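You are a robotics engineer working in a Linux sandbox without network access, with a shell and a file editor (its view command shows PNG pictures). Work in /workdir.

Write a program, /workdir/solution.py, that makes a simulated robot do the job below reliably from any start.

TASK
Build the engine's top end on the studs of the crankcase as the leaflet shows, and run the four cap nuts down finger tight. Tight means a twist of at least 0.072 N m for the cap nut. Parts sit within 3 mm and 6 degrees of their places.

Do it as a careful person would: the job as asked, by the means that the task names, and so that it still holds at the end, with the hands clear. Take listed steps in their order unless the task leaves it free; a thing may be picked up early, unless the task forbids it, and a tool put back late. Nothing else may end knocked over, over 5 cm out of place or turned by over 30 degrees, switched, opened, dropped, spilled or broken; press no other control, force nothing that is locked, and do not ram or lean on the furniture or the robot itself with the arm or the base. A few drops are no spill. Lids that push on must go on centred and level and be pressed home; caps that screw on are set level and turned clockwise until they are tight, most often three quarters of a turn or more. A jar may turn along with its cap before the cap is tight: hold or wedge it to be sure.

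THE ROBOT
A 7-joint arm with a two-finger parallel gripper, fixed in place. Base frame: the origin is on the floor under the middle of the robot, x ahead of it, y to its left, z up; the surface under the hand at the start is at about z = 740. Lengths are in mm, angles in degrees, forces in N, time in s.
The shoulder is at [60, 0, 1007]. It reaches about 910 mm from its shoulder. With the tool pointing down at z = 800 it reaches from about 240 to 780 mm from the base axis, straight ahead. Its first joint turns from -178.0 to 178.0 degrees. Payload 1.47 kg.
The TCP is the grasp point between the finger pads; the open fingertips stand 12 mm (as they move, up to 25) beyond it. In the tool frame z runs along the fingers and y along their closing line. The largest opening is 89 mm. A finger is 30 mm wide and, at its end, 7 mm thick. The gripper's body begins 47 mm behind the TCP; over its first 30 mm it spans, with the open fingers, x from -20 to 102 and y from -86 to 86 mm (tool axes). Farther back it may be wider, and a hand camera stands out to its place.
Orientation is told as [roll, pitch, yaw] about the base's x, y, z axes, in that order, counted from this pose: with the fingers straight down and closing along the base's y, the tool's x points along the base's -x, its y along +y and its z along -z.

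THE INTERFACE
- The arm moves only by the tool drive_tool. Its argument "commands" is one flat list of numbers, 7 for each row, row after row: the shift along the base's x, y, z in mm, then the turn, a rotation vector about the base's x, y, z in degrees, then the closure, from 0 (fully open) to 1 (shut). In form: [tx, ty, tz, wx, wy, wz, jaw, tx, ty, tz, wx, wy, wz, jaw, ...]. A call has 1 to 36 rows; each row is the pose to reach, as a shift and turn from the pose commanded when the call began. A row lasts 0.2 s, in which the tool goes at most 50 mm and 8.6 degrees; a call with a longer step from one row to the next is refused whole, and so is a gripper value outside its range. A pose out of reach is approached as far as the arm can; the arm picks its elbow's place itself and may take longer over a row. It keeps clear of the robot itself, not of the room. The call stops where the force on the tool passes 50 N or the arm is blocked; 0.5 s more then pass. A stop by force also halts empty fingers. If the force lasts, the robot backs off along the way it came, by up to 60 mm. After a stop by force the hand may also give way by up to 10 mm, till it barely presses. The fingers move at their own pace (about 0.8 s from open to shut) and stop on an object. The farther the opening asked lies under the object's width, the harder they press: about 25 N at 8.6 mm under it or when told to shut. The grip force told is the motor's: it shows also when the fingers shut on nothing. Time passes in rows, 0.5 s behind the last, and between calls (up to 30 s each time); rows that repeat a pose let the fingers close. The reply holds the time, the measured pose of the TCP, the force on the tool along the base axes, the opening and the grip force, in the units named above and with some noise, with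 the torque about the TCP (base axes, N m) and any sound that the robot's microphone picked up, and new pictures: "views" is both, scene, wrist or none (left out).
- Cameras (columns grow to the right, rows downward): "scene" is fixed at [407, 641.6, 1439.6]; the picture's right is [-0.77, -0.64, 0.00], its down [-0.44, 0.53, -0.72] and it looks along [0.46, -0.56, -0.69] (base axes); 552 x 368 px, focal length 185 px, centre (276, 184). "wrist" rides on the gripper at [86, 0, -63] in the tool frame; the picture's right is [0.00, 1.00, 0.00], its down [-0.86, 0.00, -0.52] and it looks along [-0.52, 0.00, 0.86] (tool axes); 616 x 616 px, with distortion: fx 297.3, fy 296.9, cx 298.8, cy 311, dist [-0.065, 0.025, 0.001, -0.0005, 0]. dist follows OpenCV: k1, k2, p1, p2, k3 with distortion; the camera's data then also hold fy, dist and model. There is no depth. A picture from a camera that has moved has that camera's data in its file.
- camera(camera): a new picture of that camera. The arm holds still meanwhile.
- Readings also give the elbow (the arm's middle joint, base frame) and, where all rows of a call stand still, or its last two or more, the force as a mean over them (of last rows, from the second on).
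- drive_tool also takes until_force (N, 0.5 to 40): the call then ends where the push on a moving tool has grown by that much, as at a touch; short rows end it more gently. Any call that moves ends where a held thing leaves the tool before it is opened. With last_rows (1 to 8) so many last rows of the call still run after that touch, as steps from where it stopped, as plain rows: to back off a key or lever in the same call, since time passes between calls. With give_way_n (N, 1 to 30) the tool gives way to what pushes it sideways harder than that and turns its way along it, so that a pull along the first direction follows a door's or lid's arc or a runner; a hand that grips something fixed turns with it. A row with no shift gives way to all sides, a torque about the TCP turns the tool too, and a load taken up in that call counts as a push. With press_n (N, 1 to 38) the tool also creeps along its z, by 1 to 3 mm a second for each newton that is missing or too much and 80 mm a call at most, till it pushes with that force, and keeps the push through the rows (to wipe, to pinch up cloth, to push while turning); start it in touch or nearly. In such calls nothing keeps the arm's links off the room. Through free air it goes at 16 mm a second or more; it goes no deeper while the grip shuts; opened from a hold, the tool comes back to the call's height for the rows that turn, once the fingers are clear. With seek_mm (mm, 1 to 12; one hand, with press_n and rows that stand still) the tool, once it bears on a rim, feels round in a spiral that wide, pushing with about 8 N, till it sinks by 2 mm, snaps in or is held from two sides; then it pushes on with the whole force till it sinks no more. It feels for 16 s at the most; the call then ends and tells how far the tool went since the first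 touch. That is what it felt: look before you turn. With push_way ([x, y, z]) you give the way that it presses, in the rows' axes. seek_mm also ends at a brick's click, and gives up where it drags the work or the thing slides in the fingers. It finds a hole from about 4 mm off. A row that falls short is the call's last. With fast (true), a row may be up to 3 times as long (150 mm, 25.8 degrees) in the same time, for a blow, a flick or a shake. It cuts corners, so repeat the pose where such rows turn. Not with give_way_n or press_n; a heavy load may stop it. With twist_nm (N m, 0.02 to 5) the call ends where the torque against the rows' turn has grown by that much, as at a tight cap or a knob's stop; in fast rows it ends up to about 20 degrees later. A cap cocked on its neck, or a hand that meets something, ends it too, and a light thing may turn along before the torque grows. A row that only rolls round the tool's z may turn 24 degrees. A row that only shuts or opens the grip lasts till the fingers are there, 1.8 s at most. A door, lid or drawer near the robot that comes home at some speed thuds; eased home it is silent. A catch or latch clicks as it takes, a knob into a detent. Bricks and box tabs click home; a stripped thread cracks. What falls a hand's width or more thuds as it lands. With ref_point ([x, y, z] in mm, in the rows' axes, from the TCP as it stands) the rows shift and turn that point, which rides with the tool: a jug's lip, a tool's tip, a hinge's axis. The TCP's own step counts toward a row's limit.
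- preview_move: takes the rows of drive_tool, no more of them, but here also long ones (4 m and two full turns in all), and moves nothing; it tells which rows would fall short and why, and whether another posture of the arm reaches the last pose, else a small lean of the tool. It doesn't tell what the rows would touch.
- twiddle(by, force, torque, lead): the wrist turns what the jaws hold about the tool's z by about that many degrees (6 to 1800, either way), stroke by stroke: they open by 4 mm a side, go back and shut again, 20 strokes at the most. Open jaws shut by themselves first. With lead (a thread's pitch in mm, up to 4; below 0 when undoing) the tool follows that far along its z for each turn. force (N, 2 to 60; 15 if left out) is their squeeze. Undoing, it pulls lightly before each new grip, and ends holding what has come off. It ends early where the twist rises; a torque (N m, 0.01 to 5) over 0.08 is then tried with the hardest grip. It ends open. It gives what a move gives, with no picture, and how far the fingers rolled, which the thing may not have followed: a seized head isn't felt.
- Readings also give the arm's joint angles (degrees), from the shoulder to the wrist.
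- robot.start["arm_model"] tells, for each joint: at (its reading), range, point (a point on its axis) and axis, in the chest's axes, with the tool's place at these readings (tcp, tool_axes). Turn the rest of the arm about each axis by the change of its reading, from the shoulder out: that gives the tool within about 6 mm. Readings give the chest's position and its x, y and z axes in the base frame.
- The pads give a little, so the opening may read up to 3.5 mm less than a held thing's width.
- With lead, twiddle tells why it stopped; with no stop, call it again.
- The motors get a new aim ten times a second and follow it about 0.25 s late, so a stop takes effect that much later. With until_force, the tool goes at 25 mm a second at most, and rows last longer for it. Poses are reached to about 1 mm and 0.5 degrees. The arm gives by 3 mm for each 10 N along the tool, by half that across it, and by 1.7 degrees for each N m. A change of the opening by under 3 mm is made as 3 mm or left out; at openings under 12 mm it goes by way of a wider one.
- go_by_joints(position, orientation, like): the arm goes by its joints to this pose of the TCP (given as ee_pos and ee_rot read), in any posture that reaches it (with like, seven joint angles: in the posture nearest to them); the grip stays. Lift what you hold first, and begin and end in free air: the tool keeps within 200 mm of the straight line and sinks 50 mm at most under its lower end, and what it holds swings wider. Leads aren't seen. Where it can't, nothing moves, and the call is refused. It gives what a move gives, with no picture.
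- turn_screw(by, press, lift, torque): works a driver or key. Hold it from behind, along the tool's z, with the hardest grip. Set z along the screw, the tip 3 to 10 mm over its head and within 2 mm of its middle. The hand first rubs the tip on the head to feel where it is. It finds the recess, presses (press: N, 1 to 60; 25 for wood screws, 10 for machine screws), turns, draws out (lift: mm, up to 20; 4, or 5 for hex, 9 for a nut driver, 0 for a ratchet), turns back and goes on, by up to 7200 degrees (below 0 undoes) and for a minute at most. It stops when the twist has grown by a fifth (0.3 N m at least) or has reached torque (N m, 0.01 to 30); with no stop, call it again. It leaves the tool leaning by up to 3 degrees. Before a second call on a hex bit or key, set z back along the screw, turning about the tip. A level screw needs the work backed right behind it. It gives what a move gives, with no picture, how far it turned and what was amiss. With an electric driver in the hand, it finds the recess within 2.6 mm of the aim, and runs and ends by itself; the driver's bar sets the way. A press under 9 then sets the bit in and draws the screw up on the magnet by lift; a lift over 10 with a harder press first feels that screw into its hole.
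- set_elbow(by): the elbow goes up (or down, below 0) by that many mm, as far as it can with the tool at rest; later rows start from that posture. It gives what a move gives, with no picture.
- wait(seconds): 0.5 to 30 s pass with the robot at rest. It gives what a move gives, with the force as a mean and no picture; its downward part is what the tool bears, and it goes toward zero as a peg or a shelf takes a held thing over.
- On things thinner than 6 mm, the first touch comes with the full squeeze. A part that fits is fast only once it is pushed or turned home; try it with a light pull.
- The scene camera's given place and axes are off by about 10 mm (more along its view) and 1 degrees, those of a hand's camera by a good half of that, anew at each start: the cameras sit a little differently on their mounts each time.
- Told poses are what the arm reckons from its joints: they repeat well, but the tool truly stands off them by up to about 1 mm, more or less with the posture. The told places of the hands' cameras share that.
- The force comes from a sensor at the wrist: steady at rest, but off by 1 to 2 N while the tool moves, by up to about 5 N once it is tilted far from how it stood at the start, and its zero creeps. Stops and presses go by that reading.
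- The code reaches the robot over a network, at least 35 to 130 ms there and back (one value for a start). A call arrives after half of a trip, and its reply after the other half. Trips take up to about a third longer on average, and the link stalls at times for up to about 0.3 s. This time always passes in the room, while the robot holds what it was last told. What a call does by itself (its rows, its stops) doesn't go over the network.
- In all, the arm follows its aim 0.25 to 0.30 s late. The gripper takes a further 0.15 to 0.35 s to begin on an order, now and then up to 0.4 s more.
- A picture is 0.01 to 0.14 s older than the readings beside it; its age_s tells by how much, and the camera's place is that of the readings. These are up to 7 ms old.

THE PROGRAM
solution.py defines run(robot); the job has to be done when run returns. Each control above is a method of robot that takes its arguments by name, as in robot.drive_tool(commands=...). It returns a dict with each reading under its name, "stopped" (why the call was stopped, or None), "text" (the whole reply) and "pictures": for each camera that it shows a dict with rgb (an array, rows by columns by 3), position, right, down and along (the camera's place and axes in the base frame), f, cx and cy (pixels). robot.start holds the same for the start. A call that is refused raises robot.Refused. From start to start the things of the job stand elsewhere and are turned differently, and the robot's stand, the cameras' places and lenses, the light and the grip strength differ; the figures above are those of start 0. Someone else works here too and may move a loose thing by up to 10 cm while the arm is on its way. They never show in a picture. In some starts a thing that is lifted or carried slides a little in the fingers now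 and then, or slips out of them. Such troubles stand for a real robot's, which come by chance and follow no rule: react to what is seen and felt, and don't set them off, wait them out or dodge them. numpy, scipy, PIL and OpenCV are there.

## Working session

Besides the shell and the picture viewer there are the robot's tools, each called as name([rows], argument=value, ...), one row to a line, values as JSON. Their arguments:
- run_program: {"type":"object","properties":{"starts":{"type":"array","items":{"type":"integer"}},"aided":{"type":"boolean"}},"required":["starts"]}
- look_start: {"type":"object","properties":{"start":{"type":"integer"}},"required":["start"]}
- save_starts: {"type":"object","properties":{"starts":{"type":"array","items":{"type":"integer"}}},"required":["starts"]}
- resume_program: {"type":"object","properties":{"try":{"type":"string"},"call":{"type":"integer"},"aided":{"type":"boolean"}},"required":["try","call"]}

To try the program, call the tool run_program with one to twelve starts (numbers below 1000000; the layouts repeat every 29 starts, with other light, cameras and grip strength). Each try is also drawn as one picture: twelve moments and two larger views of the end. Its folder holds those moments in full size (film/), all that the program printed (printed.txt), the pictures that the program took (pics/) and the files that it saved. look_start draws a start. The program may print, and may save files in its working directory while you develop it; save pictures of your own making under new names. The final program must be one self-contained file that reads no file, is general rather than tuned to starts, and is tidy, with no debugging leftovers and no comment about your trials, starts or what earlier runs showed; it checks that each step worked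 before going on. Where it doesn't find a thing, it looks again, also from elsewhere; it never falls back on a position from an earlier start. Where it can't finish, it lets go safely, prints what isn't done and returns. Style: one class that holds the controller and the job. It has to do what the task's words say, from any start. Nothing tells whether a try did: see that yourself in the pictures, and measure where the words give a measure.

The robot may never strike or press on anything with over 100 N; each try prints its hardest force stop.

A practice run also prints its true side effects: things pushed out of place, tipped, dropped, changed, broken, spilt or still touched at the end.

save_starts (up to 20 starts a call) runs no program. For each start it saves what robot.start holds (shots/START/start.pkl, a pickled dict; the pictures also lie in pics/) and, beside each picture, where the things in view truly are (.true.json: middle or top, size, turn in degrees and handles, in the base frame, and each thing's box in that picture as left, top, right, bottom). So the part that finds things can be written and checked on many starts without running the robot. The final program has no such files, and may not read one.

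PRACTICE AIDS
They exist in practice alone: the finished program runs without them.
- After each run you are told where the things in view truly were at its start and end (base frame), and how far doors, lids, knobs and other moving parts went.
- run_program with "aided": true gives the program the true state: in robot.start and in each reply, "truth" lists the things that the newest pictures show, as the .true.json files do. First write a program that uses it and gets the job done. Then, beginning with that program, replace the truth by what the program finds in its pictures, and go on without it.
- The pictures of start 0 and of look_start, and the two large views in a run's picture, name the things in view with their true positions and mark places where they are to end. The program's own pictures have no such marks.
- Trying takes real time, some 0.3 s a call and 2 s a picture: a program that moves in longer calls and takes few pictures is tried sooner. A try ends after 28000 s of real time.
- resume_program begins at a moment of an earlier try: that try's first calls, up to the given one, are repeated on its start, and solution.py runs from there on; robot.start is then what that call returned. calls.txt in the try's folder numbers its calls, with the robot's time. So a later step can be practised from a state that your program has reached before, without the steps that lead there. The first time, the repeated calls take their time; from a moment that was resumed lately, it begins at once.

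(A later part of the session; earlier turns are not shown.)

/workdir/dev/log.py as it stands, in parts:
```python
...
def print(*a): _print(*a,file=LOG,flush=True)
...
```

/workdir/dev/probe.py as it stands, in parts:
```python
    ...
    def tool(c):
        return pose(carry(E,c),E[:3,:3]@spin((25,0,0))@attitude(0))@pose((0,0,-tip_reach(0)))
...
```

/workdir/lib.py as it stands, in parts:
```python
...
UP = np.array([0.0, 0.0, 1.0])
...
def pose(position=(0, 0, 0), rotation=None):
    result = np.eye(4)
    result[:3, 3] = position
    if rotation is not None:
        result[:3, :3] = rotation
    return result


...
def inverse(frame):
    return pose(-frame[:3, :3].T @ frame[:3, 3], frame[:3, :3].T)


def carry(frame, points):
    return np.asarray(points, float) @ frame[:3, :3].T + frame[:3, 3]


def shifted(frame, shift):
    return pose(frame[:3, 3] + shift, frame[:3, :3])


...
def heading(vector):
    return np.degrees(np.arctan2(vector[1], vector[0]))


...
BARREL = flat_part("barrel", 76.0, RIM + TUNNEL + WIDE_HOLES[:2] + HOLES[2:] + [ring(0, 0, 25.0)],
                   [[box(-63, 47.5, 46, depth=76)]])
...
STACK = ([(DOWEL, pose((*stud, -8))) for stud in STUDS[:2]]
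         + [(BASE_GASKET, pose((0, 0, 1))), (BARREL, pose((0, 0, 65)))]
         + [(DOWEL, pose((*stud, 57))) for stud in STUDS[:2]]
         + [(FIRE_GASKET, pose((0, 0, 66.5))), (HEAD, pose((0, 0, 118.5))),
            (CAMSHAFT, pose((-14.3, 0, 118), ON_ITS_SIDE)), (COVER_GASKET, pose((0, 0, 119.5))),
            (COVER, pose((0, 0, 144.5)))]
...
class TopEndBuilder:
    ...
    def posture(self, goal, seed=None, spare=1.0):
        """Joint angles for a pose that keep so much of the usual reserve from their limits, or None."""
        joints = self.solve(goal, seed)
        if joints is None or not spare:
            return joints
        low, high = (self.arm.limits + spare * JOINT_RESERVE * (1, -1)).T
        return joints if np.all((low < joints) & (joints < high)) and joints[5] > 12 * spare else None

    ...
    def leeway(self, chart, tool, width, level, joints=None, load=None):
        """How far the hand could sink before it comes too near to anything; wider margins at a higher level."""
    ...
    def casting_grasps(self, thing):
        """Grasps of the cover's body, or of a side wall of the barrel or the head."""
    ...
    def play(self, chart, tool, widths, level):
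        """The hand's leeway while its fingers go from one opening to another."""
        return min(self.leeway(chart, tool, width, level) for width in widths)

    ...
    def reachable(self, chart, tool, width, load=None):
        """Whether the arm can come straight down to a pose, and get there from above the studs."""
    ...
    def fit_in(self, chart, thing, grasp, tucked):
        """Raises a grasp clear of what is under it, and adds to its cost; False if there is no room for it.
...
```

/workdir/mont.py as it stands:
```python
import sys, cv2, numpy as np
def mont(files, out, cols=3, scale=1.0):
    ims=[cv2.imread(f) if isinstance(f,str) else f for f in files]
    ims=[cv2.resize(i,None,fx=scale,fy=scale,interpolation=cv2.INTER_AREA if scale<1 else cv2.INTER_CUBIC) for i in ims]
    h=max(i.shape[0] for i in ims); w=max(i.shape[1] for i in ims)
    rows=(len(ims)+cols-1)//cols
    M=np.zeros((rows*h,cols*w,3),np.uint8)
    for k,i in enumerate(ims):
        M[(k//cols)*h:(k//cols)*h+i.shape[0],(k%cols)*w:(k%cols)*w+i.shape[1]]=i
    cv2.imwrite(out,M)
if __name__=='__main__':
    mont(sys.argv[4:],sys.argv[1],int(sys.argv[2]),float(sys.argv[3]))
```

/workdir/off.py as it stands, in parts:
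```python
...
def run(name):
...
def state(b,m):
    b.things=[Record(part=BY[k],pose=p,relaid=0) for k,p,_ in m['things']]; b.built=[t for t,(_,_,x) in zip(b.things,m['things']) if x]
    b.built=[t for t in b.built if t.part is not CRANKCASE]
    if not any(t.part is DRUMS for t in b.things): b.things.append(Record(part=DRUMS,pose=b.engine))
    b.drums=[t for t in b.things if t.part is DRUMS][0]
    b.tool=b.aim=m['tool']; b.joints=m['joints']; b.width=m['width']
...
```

View /workdir/runs/060_start219/film.png

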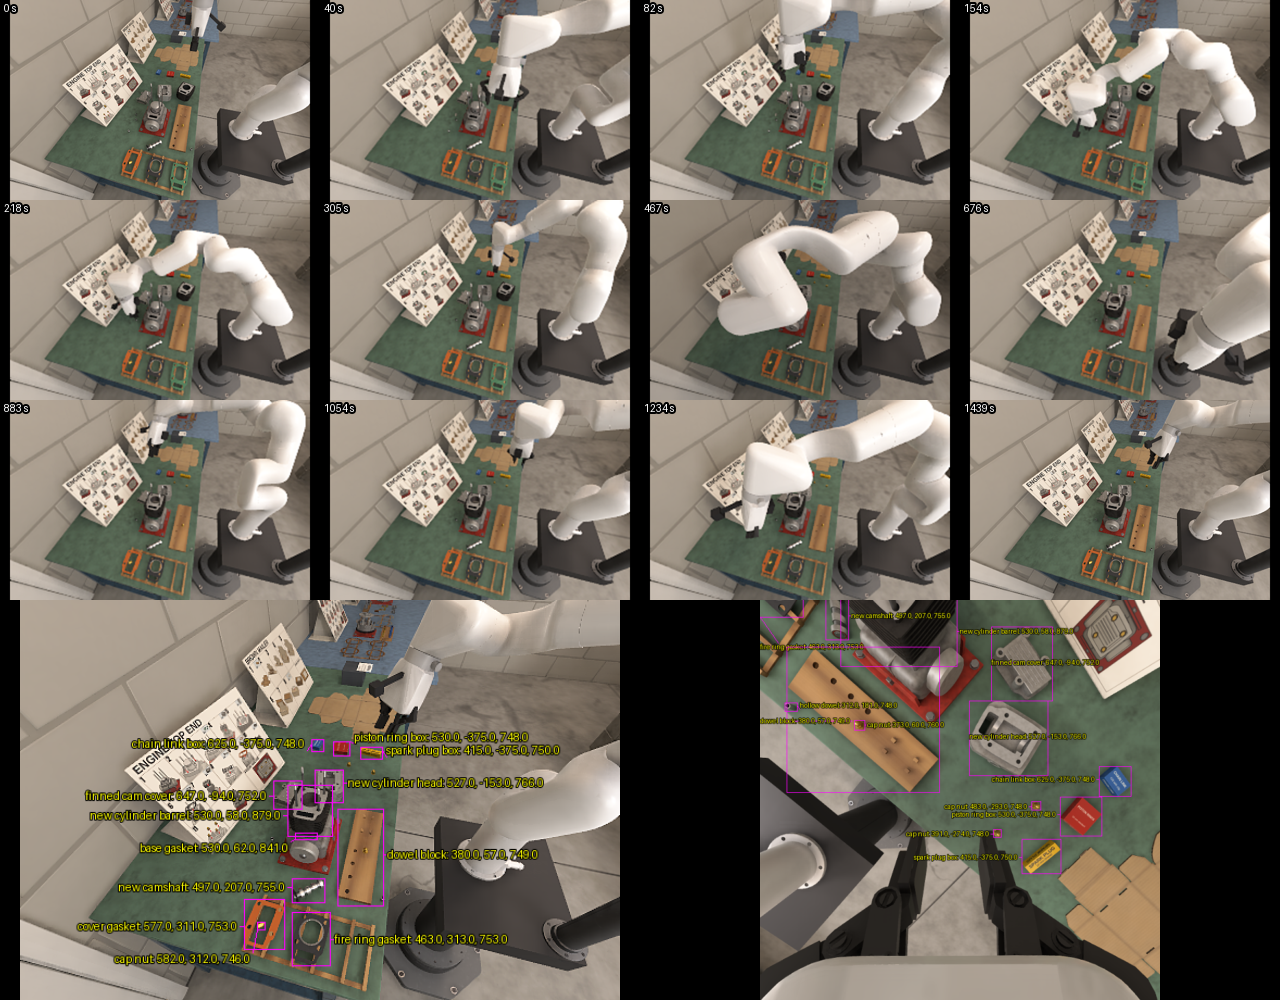

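```bash
cd /workdir && cat src/65_dragging.py src/57_looking.py
```

```text
    # ------------------------------------------------------------------ drawing a thing out of a tight place

    def touches(self, chart, thing):
        """Costs and poses of the shut hand with its fingertips on a thing's top; the cheapest first."""
        cloud = carry(thing.pose, bulk(thing.part))
        tops = [np.r_[(cloud.mean(0) if thing.part in CASTINGS else self.middle(thing.part, thing.pose))[:2], cloud[:, 2].max()]]
        if thing.part in CASTINGS and not tilted(thing, TOPPLED):
            tops = carry(thing.pose, TOUCH_SPOTS[thing.part])
        options = []
        for side, lean, roll in itertools.product(range(0, 360, 15), (0, 10, -10, 20, -20, -30, -45), range(-24, 25, 8)):
            rotation = attitude(side, lean, roll)
            for top, spot in itertools.product(tops, itertools.product((-13, 0, 13), (-5, 0, 5))):
                lowest = rotation[2, :2] @ spot + np.abs(rotation[2, :2]) @ (13, 5) < 0.1
                if lowest or thing.part in (DOWEL, NUT) and np.hypot(lean, roll) < 25:
                    tool = pose(top, rotation) @ pose(-np.r_[spot, tip_reach(0)])
                    if self.leeway(chart, tool, 0, 0) > 1:
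                        tight = CRAMPED[self.room(chart, tool, [0])] + sum(gap(tool, old)[0] < 8 for old in self.failed)
                        options.append((np.hypot(lean, roll) / 8 + np.linalg.norm(spot) / 15 + tight, tool))
        return sorted(options, key=first)

    def slides(self, thing):
        """The shifts that are open to a thing; first those that end in the open and within easy reach."""
        relief, middle = self.relief([thing]), self.middle(thing.part, thing.pose)
        cloud = carry(thing.pose, bulk(thing.part))
        foot, core = cloud[:, 2].min(), middle + 0.6 * (cloud - middle)
        room = cv2.distanceTransform(np.uint8(relief < foot + 18), cv2.DIST_L2, 5)
        step = max(foot + 3.5, self.lookup(relief, core).max())
        options = []
        for way in range(0, 360, 10):
            for length in range(3, 41 if thing.part.profile is not None else 91, 3):
                shift = length * bearing(way)
                under = self.lookup(relief, core + shift)
                if under.max() > step or not self.lookup(self.bench_top, core + 1.3 * shift).all():
                    break
                far = max(np.linalg.norm((middle + shift - self.shoulder)[:2]) - 650, 0)
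                cost = far / 3 + length / 10 + 4 * (under.min() < foot - 4) - min(self.lookup(room, core + shift).min(), 40)
                options.append((cost, shift))
        return [shift for _, shift in sorted(options, key=first)]

    def dragging(self, thing):
        """The hand's pose and the shift for a drag; if possible one after which the thing can be taken."""
        def awkwardness(touch):
            cost, tool = touch
            ahead = carry(tool, tip_reach(0) * UP) - self.middle(thing.part, thing.pose)
            return cost + 8 * abs(tool[:3, 2] @ unit(shift)) + (thing.part not in CASTINGS) * ahead @ unit(shift) / 5

        chart, plans = self.chart([thing]), []
        usable = (touch for touch in self.touches(chart, thing) if self.reachable(chart, touch[1], 0))
        touches = list(itertools.islice(usable, 60))
        for shift in self.slides(thing):
            if any(np.linalg.norm(shift - other) < 0.35 * np.linalg.norm(shift) for _, other in plans):
                continue
            for _, tool in sorted(touches, key=awkwardness):
                if all(self.leeway(chart, shifted(tool, part * shift), 0, 0) > 0 for part in (0.33, 0.67, 1)) \
                        and self.reachable(chart, shifted(tool, shift), 0):
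                    plans.append((tool, shift))
                    if self.choose(Record(part=thing.part, pose=shifted(thing.pose, shift), relaid=0), None, [thing]):
                        return plans[-1]
                    break
            if len(plans) > 5:
                break
        if not plans:
            self.doubtful.append(self.middle(thing.part, thing.pose))
            raise Mishap(f"the {thing.part.name} can't be got at")
        return plans[0]

    def drag(self, thing):
        """Draws a thing along with the shut fingertips pressed lightly on its top."""
        if thing.part.tint or self.on_engine(thing):
            raise Mishap(f"the {thing.part.name} can't be got at")
        tool, shift = self.dragging(thing)
        self.failed.append(tool)
        self.set_width(0)
        self.lower_by_steps(self.approach(shifted(tool, 6 * UP)))
        if self.sink(tool[2, 3] - 6, 1.5, 2) or self.tool[2, 3] > tool[2, 3] + 4:
            raise Mishap(f"the fingertips do not find the top of the {thing.part.name}")
        count, start = int(np.linalg.norm(shift) / 3) + 1, self.tool
        self.rub(np.outer(np.r_[0, 0, 0:count + 1] / count, np.r_[shift, 0, 0, 0]), DRAG_PRESS.get(thing.part, 5))
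        thing.pose = shifted(thing.pose, (self.tool[:3, 3] - start[:3, 3]) * (1, 1, 0))
        self.rise()
        self.locate(thing)

    def rub(self, rows, press, way=-UP, **options):
        """Runs through rows with the fingers pressed against something."""
        self.drive(rows, press_n=press, push_way=way.tolist(), **options)
        self.aim = self.tool

    def rolling(self, thing):
        """How to roll a thing that stands in a corner outward along the crankcase's end, or None.

        The shut fingers start with their narrow side 3 mm off it, slanted to pass under the round end.
        """
        part, foot = thing.part, self.middle(thing.part, thing.pose) - thing.part.height / 2 * UP
        x, y, _ = carry(inverse(self.engine), foot)
        away, outward, radius = np.sign(x) * self.engine[:3, 0], np.sign(y) * self.engine[:3, 1], part.profile[0, 1]
        slack, length = max(x - CASE_BODY[1], CASE_BODY[0] - x) - radius, min(12, 2 * (CASE_BODY[2] + 1 - abs(y)))
        if lying(thing.pose) or slack > 16 or length < 3:
            return None
        chart, under = self.chart([thing]), self.close_chart([thing, self.drums])
        pinch, stroke = -(3 + slack) * away, length * outward
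        for height, ahead, roll, end in itertools.product((3.5, 5.5, 7.5, 9), (0, 2), (36, 30, 24, 20, 16), (1, -1)):
            rotation = spin(roll * np.cross(UP, outward)) @ attitude(heading(end * away))
            corner = (-15 * end, 7 * np.sign(rotation[:, 1] @ outward), tip_reach(0))
            tool = pose(foot + (radius + 3) * away + ahead * outward + height * UP - rotation @ corner, rotation)
            stages = [shifted(tool, shift) for shift in (0, pinch, pinch + stroke)]
            if all(self.case_gap(stage, 0) > 0.7 and self.reachable(under, stage, 0) for stage in stages) \
                    and self.reachable(chart, tool @ pose(-SLANT_IN * UP), 0):
                return tool, pinch, stroke
        return None

    def roll_out(self, thing, tool, pinch, stroke):
        self.set_width(0)
        self.lower_by_steps(self.approach(tool @ pose(-SLANT_IN * UP)))
        if self.close_in(tool) > 2.5:
            raise Mishap(f"something is in the fingers' way to the {thing.part.name}")
        self.glide(shifted(tool, pinch + 2 * unit(pinch)), 1.5, until_force=3)
        self.rub(np.outer(np.r_[0, 0:9] / 8, np.r_[stroke, 0, 0, 0]), 4, unit(pinch))
        self.glide(shifted(self.aim, -3 * unit(pinch)), 2)
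        thing.pose = shifted(thing.pose, pinch - 3 * unit(pinch) + stroke / 2)
        self.rise()

    def pressing(self, thing, seat):
        """The best pose of the hand with a corner of each fingertip on the long sides of a gasket on its seat."""
        chart, options = self.chart([thing]), []
        for side, lean, x in itertools.product((0, 180), range(-55, 56, 5), range(-16, 17, 4)):
            tool = self.pinch(carry(seat, (x, 0, 0.5)), seat[:3, :3] @ attitude(side, lean), (15 * np.sign(lean), 0),
                              PRESSING_WIDTH, PRESSING_WIDTH, 0).tool
            if all(self.leeway(chart, shifted(tool, along * seat[:3, 0]), PRESSING_WIDTH, 0) > 0 for along in (-3, 0, 3)):
                options.append((abs(x) / 8 + abs(lean) / 15 + 2 * sum(gap(tool, old)[0] < 5 for old in self.failed), tool))
        for _, tool in sorted(options, key=first):
            if self.reachable(chart, tool, PRESSING_WIDTH):
                return tool
        raise Mishap(f"the {thing.part.name} can't be got at")

    def rub_in(self, thing, seat):
        """Works a gasket that has stuck down over the dowels, with the fingertips going round in small circles."""
        tool = self.pressing(thing, seat)
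        self.failed.append(tool)
        self.set_width(PRESSING_WIDTH)
        above = shifted(tool, (carry(thing.pose, bulk(thing.part))[:, 2].max() - seat[2, 3] + 5) * UP)
        self.lower_by_steps(self.approach(above))
        for radius in (1.2, 1.8, 2.2):
            self.sink(tool[2, 3] - 1.5, 1.5, 3)
            if self.tool[2, 3] < tool[2, 3] + 0.7:
                break
            self.rub(circling(radius), 4, ref_point=((seat[:3, 3] - tool[:3, 3]) * (1, 1, 0)).tolist())
        self.rise()

    def shake_down(self, thing, seat):
        """Works a casting that has stuck down the studs, held by its top and going round in small circles."""
        chart = self.chart([thing])
        grasps = [grasp for grasp in self.casting_grasps(thing) if grasp.exact and self.fit_in(chart, thing, grasp, False)]
        for grasp in sorted(grasps, key=lambda grasp: grasp.cost):
            if all(self.reachable(chart, shifted(grasp.tool, -drop * UP), grasp.opening) for drop in (0, 6)):
                break
        else:
            raise Mishap(f"the {thing.part.name} can't be got at")
        self.grip(thing, grasp)
        start = self.aim
        for radius in (1.5, 2.5):
            if self.sink(max(start[2, 3] - 5, start[2, 3] + seat[2, 3] - thing.pose[2, 3]), 1, 6):
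                break
            self.drive(circling(radius) - (0, 0, 2, 0, 0, 0), ref_point=((seat[:3, 3] - start[:3, 3]) * (1, 1, 0)).tolist())
            self.aim = shifted(self.aim, -2 * UP)
        self.let_go(seat)

    def coax(self, thing, seat):
        """Brings down a flat part that has stuck on the studs; False if it is better lifted off and put on anew."""
        off = thing.pose[:3, 3] - seat[:3, 3]
        thing.relaid += 1
        if np.hypot(*off[:2]) > 5 or off[2] > self.entry_height(thing.part, seat) - 5 or thing.relaid % 3 == 0:
            if self.choose(thing, seat):
                return False
        (self.rub_in if thing.part.tint else self.shake_down)(thing, seat)
        return True

    # ------------------------------------------------------------------ looking about

    def look(self, point, distance=215.0, slant=28.0, side=None, unlike=()):
        """A picture of a point: from about that far, that slant and that side, as reach and room allow."""
        skyline, relief, options = self.skyline(), self.relief(), []
        side, spots = heading(self.aim[:3, 0]) if side is None else side, point + ring(0, 0, 4.5, -4)[::3, :3]
        for turn, tilt, farther in itertools.product(range(-180, 180, 30), range(-30, 51, 10), (0, 45, 100)):
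            direction = np.sin(np.radians(tilt)) * bearing(side + turn) + np.cos(np.radians(tilt)) * UP
            cost = abs(abs(tilt) - slant) / 10 + abs(tilt - CAMERA_PITCH) / 40 + farther / 40 + abs(turn) / 100
            cost += 10 * any(angle_between(direction, view.eye[:3, 3] - point) < 35 for view in unlike)
            eye = point + (distance + farther) * direction
            cost += 7 * (1 - self.in_sight(relief, eye, spots).mean())
            options.append((cost, eye, side + turn, tilt))
        for _, *stand in sorted(options, key=first):
            tool = self.camera_pose(*stand)
            joints = None if self.barred(tool) else self.posture(tool)
            if joints is not None and not self.strain(joints) and self.clears(skyline, tool, joints):
                self.travel(tool)
                return self.snap()
        raise Mishap("there is no place to look from")

    def look_round(self, part, frame, count):
        """Pairs of pictures of a part from different sides; pictures are taken as they are needed."""
        point = np.r_[self.middle(part, frame)[:2], carry(frame, bulk(part))[:, 2].max()]
        views = [self.look(point)]
        for _ in range(count):
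            views.append(self.look(point, unlike=views))
            yield from ([view, views[-1]] for view in views[-2:-4:-1])

    def find_stand(self):
        """Looks round for the red plate under the crankcase; its place becomes the middle of the work area."""
        self.overviews.append(self.snap())
        foot, ahead = self.shoulder * (1, 1, 0), heading(self.tool[:3, 3] - self.shoulder)
        for turns in ((-35, 0, 35), (75, -75), (-115, 115)):
            for turn in turns:
                goal = self.camera_pose(foot + 450 * bearing(ahead + turn) + (self.bench + 490) * UP, ahead + turn + 25, 8)
                if (joints := self.solve(goal)) is not None and self.swing(goal, joints):
                    self.overviews.append(self.snap())
            self.balance_colours(self.overviews)
            score, self.area = self.spot_plate(self.overviews)
            if score > 200:
                self.to_cells = shifted(inverse(self.area), (*AREA, self.bench))
                return
        raise Mishap("the crankcase is not in sight")

    def spot_plate(self, views):
        """The score of the best match for the plate's red border, and the engine's frame on the bench by it."""
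        grid = self.lattice(flat(*self.shoulder[:2], self.bench + 8), 800, 800, 4)
        red, count = 0.0, 1e-3
        for view in views:
            shades, seen = self.rectify(view, grid)
            tint = tint_of(shades)
            red, count = red + (seen & (tint[..., 0] > 0.8) & (tint[..., 1] < 0.35)), count + seen
        red, matches = np.minimum(1, 2 * red / count).astype(np.float32), []
        for yaw in range(0, 180, 3):
            local = np.abs(self.lattice(flat(0, 0, 0, -yaw), 140, 140, 4))
            outside = np.maximum(local[..., 0] - 93, local[..., 1] - 72)
            score = cv2.filter2D(red, -1, np.float32(np.abs(outside + 11) < 11) - (np.abs(outside - 15.5) < 9.5))
            matches.append((score.max(), grid.reshape(-1, 3)[score.argmax()], yaw))
        score, centre, yaw = max(matches, key=first)
        yaw += 180 * (bearing(yaw + 90) @ (centre - self.shoulder) < 0)
        return score, flat(*centre[:2], self.bench, yaw) @ pose((5, 0, 0))

    def scan(self):
        """Pictures of the whole work area, from other places each time."""
        shift, views = 45 * (self.scans > 0) * bearing(137 * self.scans), []
        for index, (x, y) in enumerate([(-255, -130), (-255, 130), (-85, 130), (-85, -130),
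                                        (85, -130), (85, 130), (255, 130), (255, -130)]):
            point = carry(self.area, shift + (x, y, 0))
            side = heading(point - self.shoulder) + 70 * (-1) ** (index + self.scans + 1)
            views.append(self.look(point, 385, 8, side))
        self.scans += 1
        return views

    def look_about(self, point, **options):
        views = []
        for turn in (-135, -45, 45, 135):
            views.append(self.look(point, side=heading(point - self.shoulder) + turn, unlike=views, **options))
        return views

    def scan_engine(self):
        """Pictures of the crankcase and what stands close round it, from four sides."""
        return self.look_about(carry(self.area, (0, 0, DECK + 100)))

    def survey(self):
        """Finds the crankcase, trues the camera, and finds all the parts."""
        self.find_stand()
        beyond = np.arange(-AREA[1], AREA[1] + 1.0)[:, None] + np.zeros(2 * AREA[0] + 1) - 190
        self.ground = np.float32(self.bench + np.clip(beyond / np.tan(np.radians(LEAFLET_LEAN)), 0, LEAFLET_HEIGHT))
        case = Record(part=CRANKCASE, pose=shifted(self.area, DECK * UP))
        self.things = [case]
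        views = self.scan()
        self.balance_colours(views)
        close = self.scan_engine()
        self.overviews += views + close
        if self.calibrate(self.overviews) < 200:
            raise Mishap("the pictures have too little in common to true the camera")
        guess = shifted(self.spot_plate(views + close)[1], DECK * UP)
        case.pose, share = self.fit_part(close, CRANKCASE, guess, (6, 6, 1, 0.1, 0.1, 3), (12, 8, 5, 3, 2))
        if share < 0.4:
            raise Mishap("the crankcase's deck is not made out")
        self.engine = flat(*case.pose[:2, 3], self.bench + DECK, heading(case.pose[:3, 0]))
        self.drums = Record(part=DRUMS, pose=self.engine)
        self.things.append(self.drums)
        self.take_stock(views + close)
        return True

    def take_stock(self, views):
        """Forgets where the loose things were, and finds them in the pictures."""
        self.things = [thing for thing in self.things if self.stays_put(thing)]
        zone = Record(frame=self.area, half=SEARCHED)
        for finder, parts in ((self.detect, (BLOCK, RACK, *CASTINGS)), (self.detect_toppled, CASTINGS),
                              (self.detect, (*GASKETS, CAMSHAFT, NUT, DOWEL))):
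            for part in parts:
                if count := (4 if part in (NUT, DOWEL) else 1) - sum(thing.part is part for thing in self.things):
                    self.things += finder(views, part, zone, count)
        self.chart_clutter(self.overviews + views)

    def on_engine(self, thing):
        return thing.pose[2, 3] > self.bench + DECK - 15

    def stays_put(self, thing):
        """Whether a thing is on the engine for certain; the fitted nuts can feign another one between them."""
        return self.on_engine(thing) and (thing.part is not NUT or self.on_stud(thing.pose[:3, 3]))

    def on_stud(self, point):
        return np.linalg.norm(carry(inverse(self.engine), point)[:2] - STUDS, axis=1).min() < 5

    def locate(self, thing):
        """Measures a thing from close by, and once more if it turns up off the place that was looked at."""
        part = thing.part
        for _ in range(3):
            middle = self.middle(part, thing.pose)
            zone = Record(frame=flat(*middle[:2], self.bench), half=[np.abs(bulk(part)).max() + 25] * 2)
            finds = (self.detect(views, part, zone, anew=thing) for views in self.look_round(part, thing.pose, 2))
            found = None if tilted(thing, ASKEW) else next(filter(None, finds), None)
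            if part in CASTINGS and (not found or part in self.fallen and found[0].score < 0.8):
                views = self.look_about(carry(thing.pose, bulk(part)).mean(0), distance=260, slant=42)
                found = self.detect_toppled(views, part, zone, anew=thing) or found
            if not found:
                break
            thing.pose = found[0].pose
            if np.linalg.norm(self.middle(part, thing.pose) - middle) < 15:
                return
        self.doubtful.append(middle)
        raise Mishap(f"the {part.name} is not where it was seen")

    def confirm(self, thing):
        """A last look from between the fingers, unless the thing was found at this place again after such a look."""
        relief, middle = self.relief([thing]), self.middle(thing.part, thing.pose)
        if tilted(thing, TOPPLED) or any(np.linalg.norm(middle - place) < 4 for place in self.questioned):
            return
        views = [self.snap()]
        if thing.part in CASTINGS or self.showing(views, middle - 5 * UP, relief):
            seen = self.weigh(views, thing.part, thing.pose, relief)
            aside = np.cross(self.middle(thing.part, seen.pose) - middle, unit(middle - views[0].eye[:3, 3]))
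            if seen.score < thing.part.least * (1 if thing.part in CASTINGS else 0.5) or np.linalg.norm(aside) > 4.5:
                self.questioned.append(middle)
                raise Mishap(f"the {thing.part.name} may have been moved")

    def examine(self, part, seat):
        """The pose of a part that is on its seat or has stuck over it; None if the pictures show none."""
        for views in self.look_round(part, seat, 4):
            score, frame = self.find_fitted(views, part, seat)
            if score > part.least:
                return frame
        return None

    def sits(self, thing, seat):
        off = self.middle(thing.part, thing.pose) - self.middle(thing.part, seat)
        errors = np.hypot(*off[:2]), abs(off[2]), angle_between(thing.pose[:3, 2], seat[:3, 2])
        return np.all(np.less(errors, (4, 3.5, 6) if thing.part is CAMSHAFT else (3, 2.3, 4.5)))
```

```bash
cd /workdir && cat src/45_relief.py; grep -h "fitted.* \(1[01]\|[5-9]\)\.[0-9]\] " runs/05[04]*/log.txt runs/060*/log.txt | head -30
```

```text
    # ------------------------------------------------------------------ the relief of the bench

    def cells(self, points):
        """Column and row in the relief, which has a cell for each square millimetre."""
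        return carry(self.to_cells, points)[..., :2]

    def lookup(self, relief, points):
        cells = np.clip(np.round(self.cells(points)).astype(int), 0, 2 * AREA)
        return relief[cells[..., 1], cells[..., 0]]

    def headroom(self, relief, frame, points):
        """The least height over the relief of points that are given in a frame."""
        frame = np.float32(self.to_cells @ frame)
        column, row, z = frame[:3, :3] @ points.T + frame[:3, 3:]
        cells = cv2.remap(relief, column[None], row[None], cv2.INTER_NEAREST, borderMode=cv2.BORDER_REPLICATE)
        return float((z - cells[0]).min())

    def relief(self, without=()):
        """The height of whatever stands at each place."""
        heights = self.ground.copy()
        for thing in self.things:
            if thing in without:
                continue
            for solid in thing.part.solids:
                clouds = [carry(thing.pose, cloud) for cloud in solid]
                outlines = [cv2.convexHull(np.round(16 * self.cells(cloud)).astype(np.int32)) for cloud in clouds]
                left, low, width, height = np.array(cv2.boundingRect(outlines[0])) // 16 + (0, 0, 2, 2)
                patch = heights[max(low, 0):max(low + height, 0), max(left, 0):max(left + width, 0)]
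                if patch.size:
                    outlines = [outline - 16 * np.int32([max(left, 0), max(low, 0)]) for outline in outlines]
                    top = cv2.fillPoly(np.zeros_like(patch), outlines, clouds[0][:, 2].max(), shift=4)
                    np.maximum(patch, top, out=patch)
        return heights

    def in_sight(self, relief, eye, points):
        """Whether nothing in the relief stands between the eye and each point."""
        rays = points[..., None, :] + np.arange(12, 200, 8.0)[:, None] * unit(eye - points)[..., None, :]
        return np.all(self.lookup(relief, rays) < rays[..., 2], -1)

    def chart_clutter(self, views):
        """Enters all that is neither bare bench nor a known thing: the leaflets, far off, and low clutter."""
        grid = self.lattice(self.area, *AREA, 4)
        bare = np.zeros(grid.shape[:2], np.uint8)
        for view in views:
            shades, seen = self.rectify(view, grid)
            tint = tint_of(shades)
            bare += seen & (tint[..., 0] < 0.5 * tint[..., 1] - 0.13)
        bare = cv2.morphologyEx((bare > 1).astype(np.uint8), cv2.MORPH_OPEN, disc(1))
        wide = cv2.morphologyEx(bare, cv2.MORPH_OPEN, disc(3))
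        top = cv2.fillConvexPoly(np.zeros_like(bare), cv2.convexHull(cv2.findNonZero(wide)), 1)
        self.ground[:] = self.bench
        known = cv2.dilate((self.lookup(self.relief(), grid) > self.bench).astype(np.uint8), disc(3))
        clutter = cv2.morphologyEx(top * (1 - bare) * (1 - known), cv2.MORPH_OPEN, disc(2))
        far = cv2.morphologyEx((1 - bare) * (1 - known), cv2.MORPH_OPEN, disc(8))
        far[:(AREA[1] + 150) // 4] = 0
        slope = np.cumsum(np.maximum.accumulate(far, 0), 0) * 4 / np.tan(np.radians(LEAFLET_LEAN))
        heights = np.maximum(22.0 * clutter, np.minimum(slope, LEAFLET_HEIGHT))
        self.ground[:] = self.bench + cv2.resize(heights, self.ground.shape[::-1], interpolation=cv2.INTER_NEAREST)
        self.bench_top = cv2.resize(top, self.ground.shape[::-1], interpolation=cv2.INTER_NEAREST)

    def chart(self, without=()):
        """The relief, widened by each of the margins."""
        layers = [self.relief(without)]
        for growth in np.diff(MARGINS, prepend=0):
            layers.append(cv2.dilate(layers[-1], disc(growth)))
        return layers[1:]

    def close_chart(self, without):
        """A chart for tight places: its first layer has no margin."""
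        return [self.relief(without)] + self.chart(without)

    def leeway(self, chart, tool, width, level, joints=None, load=None):
        """How far the hand could sink before it comes too near to anything; wider margins at a higher level."""
        fingers, body = hand_points(round(width))
        groups = [(tool, fingers, level, 0.5), (tool, body, level + 1, MARGINS[level + 1])]
        if load is not None:
            groups.append((tool, np.float32(load), level + 1, 0.0))
        if joints is not None:
            _, points, axes = self.forward(joints)
            hub = carry(tool, [(0, 0, z) for z in (-175, -210, -245, -280)])
            balls = np.vstack([hub, (hub[1] + points[5]) / 2, points[5] - FOREARM @ axes[4:6]])
            groups.append((pose(), np.float32(balls[:, None] + 42 * BOWL).reshape(-1, 3), max(level + 1, 2), 6.0))
        return min(self.headroom(chart[layer], frame, points) - under for frame, points, layer, under in groups)

    def drum_gap(self, points):
        """How near points come to the crankcase's round ends, which overhang its plate."""
        x, y, z = carry(inverse(self.engine), points).T
        return min(np.maximum(np.hypot(y, z - DRUM_AXIS) - radius, np.maximum(left - x, x - right)).min()
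                   for left, right, radius in DRUM_SIZES)

    def case_gap(self, tool, width, fineness=3):
        """How near the hand comes to any part of the crankcase; below zero, how deep it is in it."""
        points = carry(tool, np.vstack(hand_points(round(width), fineness)))
        x, y, z = (carry(inverse(self.engine), points) + DECK * UP).T
        gaps = [np.max([left - x, x - right, np.abs(y) - half, z - top], 0) for left, right, half, top in CASE_BLOCKS]
        gaps += [np.maximum(np.hypot(x - a, y - b) - radius, z - top) for a, b, radius, top in CASE_POSTS]
        return min(np.min(gaps), self.drum_gap(points))
 742   fitted 0.90 [-0.3  1.   5.8] tilt 0.6
1150   fitted 0.62 [-0.2 -1.1  5.6] tilt 12.3
1459   fitted 0.54 [-1.2 -0.9  8.6] tilt 7.5
 329   fitted 0.62 [0.6 1.2 8.2] tilt 6.8
 702   fitted 0.79 [-1.2 -0.   5.5] tilt 4.2
 669   fitted 0.71 [0.7 2.1 6.5] tilt 7.0
1102   fitted 0.41 [1.1 0.4 7.3] tilt 4.4
 709   fitted 0.82 [0.2 0.8 6.2] tilt 1.3
 471   fitted 0.90 [ 0.4  0.2 11.4] tilt 1.1
```

```bash
cd /workdir && cat > /tmp/t6.py <<'EOF'
import sys; sys.path.insert(0,'/workdir'); sys.path.insert(0,'/tmp')
from off import *
b=run('060_start219')
m=b.M[-1]; state(b,m)
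t=[t for t in b.things if t.part is BARREL][0]; seat=b.engine@STACK[3][1]
print(carry(inverse(b.engine),t.pose[:3,3]), b.engine[:3,3],heading(b.engine[:3,0]))
chart=b.chart([t])
for g in b.casting_grasps(t):
    if not g.exact: continue
    lean=-np.degrees(np.arcsin(g.tool[2,0])); p=carry(inverse(b.engine),g.tool[:3,3])
    pl=b.play(chart,g.tool,(g.opening,g.hold),0)
    ok=b.fit_in(chart,t,g,False)
    print(round(lean),p,round(heading(b.engine[:3,:3].T@g.tool[:3,0])),'play %.1f spare %.1f'%(pl,g.spare),ok, ok and [(b.reachable(chart,shifted(g.tool,-d*UP),g.opening),round(b.leeway(chart,shifted(g.tool,-d*UP),g.opening,0),1)) for d in (0,6)], b.posture(g.tool))
EOF
python3 /tmp/t6.py; grep -l SHAKE runs/0[456]*/log.txt | head -20
```

```text
[ 0.42  0.16 76.4 ] [530.4   49.46 840.  ] -90.07802747047266
1 [ 0.58 33.19 84.03] 0 play -26.0 spare 9.0 False False [  5.12   9.38   0.   112.77   1.27  58.    94.52]
11 [ 1.82 33.2  85.65] 0 play -28.6 spare 7.5 False False [  1.06   9.15   0.01 113.32  13.05  58.19  84.23]
-9 [-0.59 33.2  85.69] 0 play -27.5 spare 7.5 False False [  9.2   10.36  -0.01 111.17 -10.09  60.53 104.37]
21 [ 3.27 33.21 87.23] 0 play -29.5 spare 7.4 False False [ -3.1   10.01   0.02 112.95  24.27  60.74  74.36]
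-19 [-1.99 33.21 87.33] 0 play -29.8 spare 7.3 False False [ 13.4   12.31  -0.01 108.91 -20.33  64.97 113.05]
31 [ 4.85 33.21 88.67] 0 play -33.6 spare 7.9 False False [ -7.3   11.82   0.02 112.06  34.32  65.1   65.59]
-29 [-3.52 33.22 88.82] 0 play -38.2 spare 7.7 False False [ 17.57  15.32  -0.02 106.03 -29.12  70.91 120.24]
39 [ 6.22 33.22 89.63] 0 play -31.2 spare 8.6 False False [-10.62  13.95   0.03 111.06  41.35  69.57  59.51]
-39 [-5.2  33.23 90.06] 0 play -36.5 spare 8.6 False False [ 21.56  19.1   -0.02 102.97 -36.63  77.64 125.99]
1 [  0.54 -32.8   84.34] 0 play -25.8 spare 9.0 False False [  5.91  -2.58   0.   127.21   1.31  55.5   95.25]
11 [  1.78 -32.8   85.96] 0 play -28.4 spare 7.5 False False [  1.36  -2.89   0.01 127.77  13.37  55.76  83.9 ]
-9 [ -0.63 -32.8   86.01] 0 play -27.2 spare 7.5 False False [ 10.47  -1.47  -0.01 125.6  -10.32  58.15 106.15]
21 [  3.23 -32.79  87.55] 0 play -29.2 spare 7.4 False False [ -3.36  -1.91   0.01 127.35  24.85  58.57  72.93]
-19 [ -2.03 -32.79  87.64] 0 play -29.5 spare 7.3 False False [ 15.2    0.8   -0.01 123.16 -20.5   62.98 115.71]
31 [  4.82 -32.79  88.98] 0 play -33.8 spare 7.9 False False [ -8.17   0.14   0.02 126.4   34.84  63.31  63.25]
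-29 [ -3.56 -32.78  89.13] 0 play -34.7 spare 7.7 False False [ 19.88   4.08  -0.02 120.34 -29.02  69.18 123.64]
39 [  6.19 -32.78  89.95] 0 play -31.4 spare 8.6 False False [-11.98   2.55   0.02 125.36  41.6   68.13  56.57]
-39 [ -5.24 -32.77  90.37] 0 play -33.4 spare 8.6 False False [ 24.32   8.27  -0.02 117.26 -36.01  76.21 129.99]
-1 [ 0.58 33.19 84.03] 180 play -25.0 spare 9.0 False False [  5.17   9.37   0.   112.78   1.27  58.07 -85.43]
9 [-0.59 33.2  85.69] -180 play -28.2 spare 7.5 False False [  9.25  10.36  -0.01 111.17 -10.09  60.59 -75.59]
-11 [ 1.82 33.2  85.65] 180 play -28.6 spare 7.5 False False [  1.1    9.12   0.01 113.33  13.03  58.25 -95.71]
19 [-1.99 33.21 87.33] -180 play -29.8 spare 7.3 False False [ 13.45  12.32  -0.01 108.92 -20.31  65.04 -66.91]
-21 [ 3.27 33.21 87.23] 180 play -29.4 spare 7.4 False False [  -3.06    9.97    0.02  112.96   24.24   60.8  -105.58]
29 [-3.52 33.22 88.82] -180 play -38.2 spare 7.7 False False [ 17.61  15.33  -0.02 106.03 -29.09  70.97 -59.72]
-31 [ 4.85 33.21 88.67] 180 play -33.6 spare 7.9 False False [  -7.27   11.77    0.02  112.08   34.29   65.15 -114.36]
37 [-4.85 33.23 89.84] -180 play -32.6 spare 8.4 False False [ 20.83  18.3   -0.02 103.59 -35.19  76.3  -55.02]
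-41 [ 6.58 33.22 89.84] 180 play -31.8 spare 8.9 False False [ -11.41   14.52    0.03  110.81   42.93   70.85 -121.82]
-1 [  0.54 -32.8   84.34] 180 play -25.6 spare 9.0 False False [  5.97  -2.6    0.   127.22   1.3   55.57 -84.7 ]
9 [ -0.63 -32.8   86.01] -180 play -27.9 spare 7.5 False False [ 10.53  -1.47  -0.01 125.6  -10.31  58.22 -73.8 ]
-11 [  1.78 -32.8   85.96] 180 play -28.3 spare 7.5 False False [  1.41  -2.92   0.01 127.77  13.35  55.82 -96.04]
19 [ -2.03 -32.79  87.64] -180 play -29.5 spare 7.3 False False [ 15.25   0.81  -0.01 123.16 -20.48  63.05 -64.25]
-21 [  3.23 -32.79  87.55] 180 play -29.2 spare 7.4 False False [  -3.32   -1.95    0.01  127.36   24.82   58.63 -107.  ]
29 [ -3.56 -32.78  89.13] -180 play -34.7 spare 7.7 False False [ 19.93   4.1   -0.02 120.33 -28.99  69.24 -56.32]
-31 [  4.82 -32.79  88.98] 180 play -33.8 spare 7.9 False False [  -8.14    0.09    0.02  126.42   34.8    63.37 -116.68]
37 [ -4.89 -32.77  90.15] -180 play -32.8 spare 8.4 False False [ 23.51   7.39  -0.02 117.89 -34.68  74.82 -51.13]
-41 [  6.54 -32.78  90.16] 180 play -32.0 spare 8.9 False False [ -12.88    3.2     0.02  125.09   43.09   69.49 -124.9 ]
runs/042_start90/log.txt
runs/050_start156/log.txt
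runs/050_start20/log.txt
runs/060_start207/log.txt
runs/060_start219/log.txt
```

```bash
cd /workdir && for d in 042_start90 050_start156 050_start20 060_start207; do echo $d; grep -B4 -A5 SHAKE runs/$d/log.txt | cut -c1-140 | head -14; done; grep -h -A8 "== barrel" runs/0[3456]*/log.txt | grep "fitted" | awk '{print $(NF-2)}' | tr -d ']' | sort -n | uniq -c | tr '\n' ' '; echo; grep -A14 "== barrel" runs/060_start219/log.txt | head -20; sed -n 222,250p runs/060_start219/moves.txt | cut -c1-200
```

```text
042_start90
 683   lowered to +39.5 [-0.1  0.2 -4.5]
 692   fitted 0.89 [-0.7  0.9 74.3] tilt 1.6
 692   examined False true-est [-0.1  0.1 74. ] tilt 2/0 yaw -0.0
the barrel has stuck over its seat; trying again
 692   SHAKE
      #334 drive z986.5 F[0.3, 0.3, 0.4] w25.6 stopped in row 6: the force on the tool changed by as much as was asked; the commanded pose n
 731   fitted 0.90 [-0.7  0.4 73.8] tilt 1.6
 731   examined False true-est [-0.1  0.1 73. ] tilt 2/0 yaw -0.0
the barrel has stuck over its seat; trying again
 731   SHAKE
      #354 drive z986.2 F[0.2, 0.4, 0.2] w25.6 stopped in row 6: the force on the tool changed by as much as was asked; the commanded pose n
 767   fitted 0.86 [-0.8  0.1 73.6] tilt 1.6
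 767   examined False true-est [-0.1  0.1 73. ] tilt 2/0 yaw -0.0
the barrel has stuck over its seat; trying again
050_start156
 847   lowered to +2.0 [-0.4 -0.2 -5.6]
 859   fitted 0.69 [ 0.4 -0.1  2.5] tilt 2.8
 859   examined False 
the head has stuck over its seat; trying again
 859   SHAKE
 890   fitted 0.67 [ 0.3 -0.8  2.1] tilt 1.3
 890   examined True 
 890 == camshaft #477 real 843
 899   locate camshaft [-148, 62, 13] r504 moved 4.0 
 899   take camshaft lean 14 roll -0 open 31 cost 9.0 seat 
050_start20
 725   lowered to +6.2 [ 0.3  0.6 -3.7]
 742   fitted 0.90 [-0.3  1.   5.8] tilt 0.6
 742   examined False 
the head has stuck over its seat; trying again
 742   SHAKE
 787   fitted 0.88 [0.6 0.9 0.1] tilt 0.1
 787   examined True 
 787 == camshaft #420 real 710
 798   locate camshaft [138, -178, 25] r247 moved 1.7 
 798   take camshaft lean 15 roll -3 open 89 cost 4.2 seat 
060_start207
 698   lowered to +6.9 [ 0.6 -0.2 -4.7]
 709   fitted 0.82 [0.2 0.8 6.2] tilt 1.3
 709   examined False 
the head has stuck over its seat; trying again
 709   SHAKE
 740   fitted 0.83 [-0.2  0.7  0.6] tilt 0.4
 740   examined True 
 740 == camshaft #412 real 951
 757   locate camshaft [152, -35, 13] r452 moved 16.6 
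 757   take camshaft lean 0 roll -0 open 89 cost 0.4 seat 
      1 -0.7       2 -0.6       1 -0.4       1 -0.3       2 -0.1       2        6 0.1       6 0.2      11 0.3       5 0.4       6 0.5       6 0.6       2 0.7       2 0.8       3 0.9       1 1.1       1 1.2       1 1.4       1 11.4       1 11.8 
 406 == barrel #222 real 652
 414   locate barrel [233, -132, 77] r380 moved 0.5 
 414   take barrel lean -0 roll 0 open 37 cost 3.6 seat 
 427   confirm 1.00 [-0.5  0.1 -0.2] 
 436   held w25.5
 442   inspect [-0.3  0.5  0.5] [ 0.1  0.3 -0.7] 
 455   lowered to -0.4 [ 0.1  0.3 -6.6]
 471   fitted 0.90 [ 0.4  0.2 11.4] tilt 1.1
 471   examined False 
the barrel has stuck over its seat; trying again
 471   SHAKE
the barrel can't be got at; trying again
 524 stock bl0.96 bk0.94 rk0.71 hd0.96 cr0.95 ft0.86 ct0.82 ct0.65 ct0.92 ct0.91 ct0.86 ct0.70 dl0.68 dl0.65
 524   SHAKE
the barrel can't be got at; trying again
209 drive_tool 7 {'until_force': 5} t 385.2 [529.9, 74.0, 864.0] [-0.2, -35.2, -89.9] F [-0.1, 1.9, 1.5] w 73.9 17.6 q [34.0, 19.0, -12.2, 113.9, -31.4, 65.7, -50.3]
210 drive_tool 1 {} t 386.4 [530.6, 73.7, 863.7] [-0.2, -35.2, -89.9] F [-0.04, 0.66, 0.77] w 83.2 0.1 q [33.9, 19.1, -12.2, 113.8, -31.4, 65.6, -50.4]
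211 drive_tool 2 {} t 387.4 [530.6, 73.9, 863.8] [-0.2, -35.2, -89.9] F [-0.02, 0.18, 0.38] w 83.2 0.1 q [33.9, 19.1, -12.2, 113.8, -31.4, 65.6, -50.4]
212 drive_tool 4 {} t 388.9 [530.2, 73.6, 888.2] [-0.1, -35.1, -89.9] F [0.1, 0.2, 0.3] w 83.2 0.0 q [34.0, 16.7, -12.0, 112.8, -31.1, 68.7, -51.9]
213 drive_tool 4 {} t 390.2 [529.9, 74.2, 988.8] [-0.1, -35.1, -89.8] F [-0.1, 0.1, 0.3] w 83.2 0.3 q [34.4, 9.9, -11.1, 105.0, -30.3, 81.9, -58.1]
214 drive_tool 3 {} t 391.6 [529.7, 73.9, 1063.0] [-0.1, -35.1, -89.9] F [-0.1, 0.0, 0.1] w 83.2 0.0 q [34.5, 8.1, -10.5, 95.5, -30.2, 92.0, -63.1]
215 drive_tool 7 {} t 394.4 [548.1, 85.1, 1042.4] [0.0, 0.9, -119.8] F [-0.1, 0.1, 0.2] w 83.2 0.1 q [24.9, 2.7, -15.8, 101.6, 1.5, 75.2, -51.3]
216 drive_tool 2 {} t 395.3 [548.9, 84.1, 993.0] [0.0, 0.9, -119.9] F [-0.1, 0.1, 0.6] w 83.2 0.1 q [24.5, 3.8, -15.5, 108.4, 1.8, 67.4, -51.8]
217 drive_tool 1 {'views': 'wrist'} t 396.9 [549.7, 84.2, 992.6] [0.1, 0.9, -119.8] F [0.08, -0.01, 0.31] w 83.2 0.0 q [24.5, 3.9, -15.5, 108.3, 1.9, 67.3, -51.8]
218 drive_tool 3 {} t 398.2 [549.5, 84.6, 1066.9] [0.0, 0.9, -119.8] F [0.2, 0.1, -0.4] w 83.2 0.0 q [24.0, 3.0, -15.0, 97.3, 1.5, 79.3, -51.4]
219 drive_tool 11 {} t 401.0 [484.9, -26.5, 1086.9] [0.5, 61.2, -119.7] F [0.1, 0.3, -0.1] w 83.2 0.1 q [14.4, -23.0, -39.4, 132.6, 51.5, 67.3, -105.6]
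220 go_by_joints 0 {'position': [484.6827548906959, -26.961423443102994, 1087.5567434125471], 'orientation': [0.0, 61.20000000000004, -120.07802747047266], 'like': [-32.3541604307294, -16.522336023107
221 drive_tool 7 {} t 404.7 [484.9, -27.4, 912.2] [0.2, 61.5, -119.9] F [0.0, -0.1, -0.1] w 83.2 0.1 q [-28.0, 0.8, -2.2, 140.7, 71.3, 68.1, -138.0]
222 drive_tool 1 {'views': 'wrist'} t 405.5 [484.7, -27.2, 912.4] [0.1, 61.4, -120.0] F [0.07, 0.22, 0.04] w 83.2 0.1 q [-28.0, 0.6, -2.2, 140.8, 71.2, 68.0, -137.8]
223 drive_tool 1 {} t 406.8 [484.4, -26.9, 937.6] [0.2, 61.3, -120.0] F [0.0, 0.6, -0.1] w 83.2 0.1 q [-28.0, -3.0, -2.4, 140.6, 69.5, 69.3, -133.9]
224 drive_tool 9 {} t 409.3 [399.0, -170.3, 930.6] [0.2, 1.4, -119.9] F [0.0, 0.1, 0.1] w 83.2 0.0 q [-32.9, -15.1, 5.2, 138.9, 3.3, 56.0, -89.8]
225 drive_tool 1 {'views': 'wrist'} t 410.3 [399.0, -169.9, 930.3] [0.1, 1.4, -119.8] F [-0.05, 0.09, 0.1] w 83.2 0.0 q [-32.9, -15.1, 5.3, 138.9, 3.3, 56.0, -89.8]
226 drive_tool 13 {} t 413.6 [406.8, -193.5, 929.5] [0.1, 1.0, 149.9] F [-0.1, 0.0, 0.3] w 83.2 0.0 q [-45.2, -12.5, 15.5, 136.4, 3.9, 54.6, -2.2]
227 drive_tool 1 {'views': 'wrist'} t 414.4 [407.0, -193.4, 929.7] [0.1, 1.1, 150.1] F [-0.2, 0.1, 0.18] w 83.2 0.1 q [-45.1, -12.5, 15.4, 136.4, 3.9, 54.6, -2.3]
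228 drive_tool 1 {} t 416.3 [406.9, -193.4, 929.7] [0.1, 1.1, 150.1] F [-0.2, 0.08, 0.18] w 37.7 0.1 q [-45.1, -12.5, 15.5, 136.4, 3.9, 54.6, -2.3]
229 drive_tool 2 {} t 417.3 [406.9, -193.4, 929.7] [0.1, 1.1, 150.1] F [-0.21, 0.08, 0.19] w 37.7 0.0 q [-45.1, -12.5, 15.4, 136.4, 3.9, 54.6, -2.3]
230 drive_tool 12 {} t 420.4 [423.0, -195.7, 949.5] [-0.2, 0.3, 72.6] F [-0.1, 0.1, 0.2] w 37.7 0.0 q [-50.8, -10.7, 21.6, 130.6, 4.3, 59.1, 75.6]
231 drive_tool 3 {} t 421.6 [423.5, -195.8, 874.0] [-0.1, 0.2, 72.8] F [-0.2, 0.1, 0.0] w 37.7 0.0 q [-50.3, -3.5, 22.0, 137.2, 1.6, 46.0, 77.8]
232 drive_tool 1 {'until_force': 7} t 423.1 [423.1, -195.5, 849.5] [-0.2, 0.2, 72.8] F [-0.2, 0.2, 0.3] w 37.7 0.1 q [-50.1, -0.5, 21.8, 138.8, 0.0, 41.5, 79.0]
233 drive_tool 1 {} t 423.9 [423.0, -195.5, 849.8] [-0.2, 0.3, 72.8] F [-0.14, 0.15, 0.38] w 37.7 0.0 q [-50.1, -0.5, 21.9, 138.8, 0.0, 41.5, 79.0]
234 drive_tool 1 {} t 424.7 [422.9, -195.5, 849.6] [0.1, -0.2, 72.3] F [-0.1, 0.1, 0.4] w 37.7 0.0 q [-50.1, -0.3, 21.8, 138.5, 0.4, 42.0, 79.0]
235 drive_tool 1 {} t 425.5 [423.1, -195.6, 849.8] [0.1, -0.2, 72.3] F [-0.3, 0.3, 0.4] w 37.7 0.1 q [-50.1, -0.3, 21.8, 138.5, 0.4, 41.9, 79.0]
236 drive_tool 1 {} t 426.3 [423.4, -195.8, 848.8] [-0.2, 0.3, 72.8] F [-0.2, 0.1, 0.4] w 37.7 0.0 q [-50.0, -0.4, 21.8, 138.9, -0.1, 41.3, 79.0]
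237 drive_tool 1 {'views': 'wrist'} t 427.0 [423.3, -195.8, 848.7] [-0.2, 0.3, 72.8] F [-0.16, 0.13, 0.49] w 37.7 0.0 q [-50.1, -0.4, 21.8, 138.9, -0.1, 41.3, 79.0]
```

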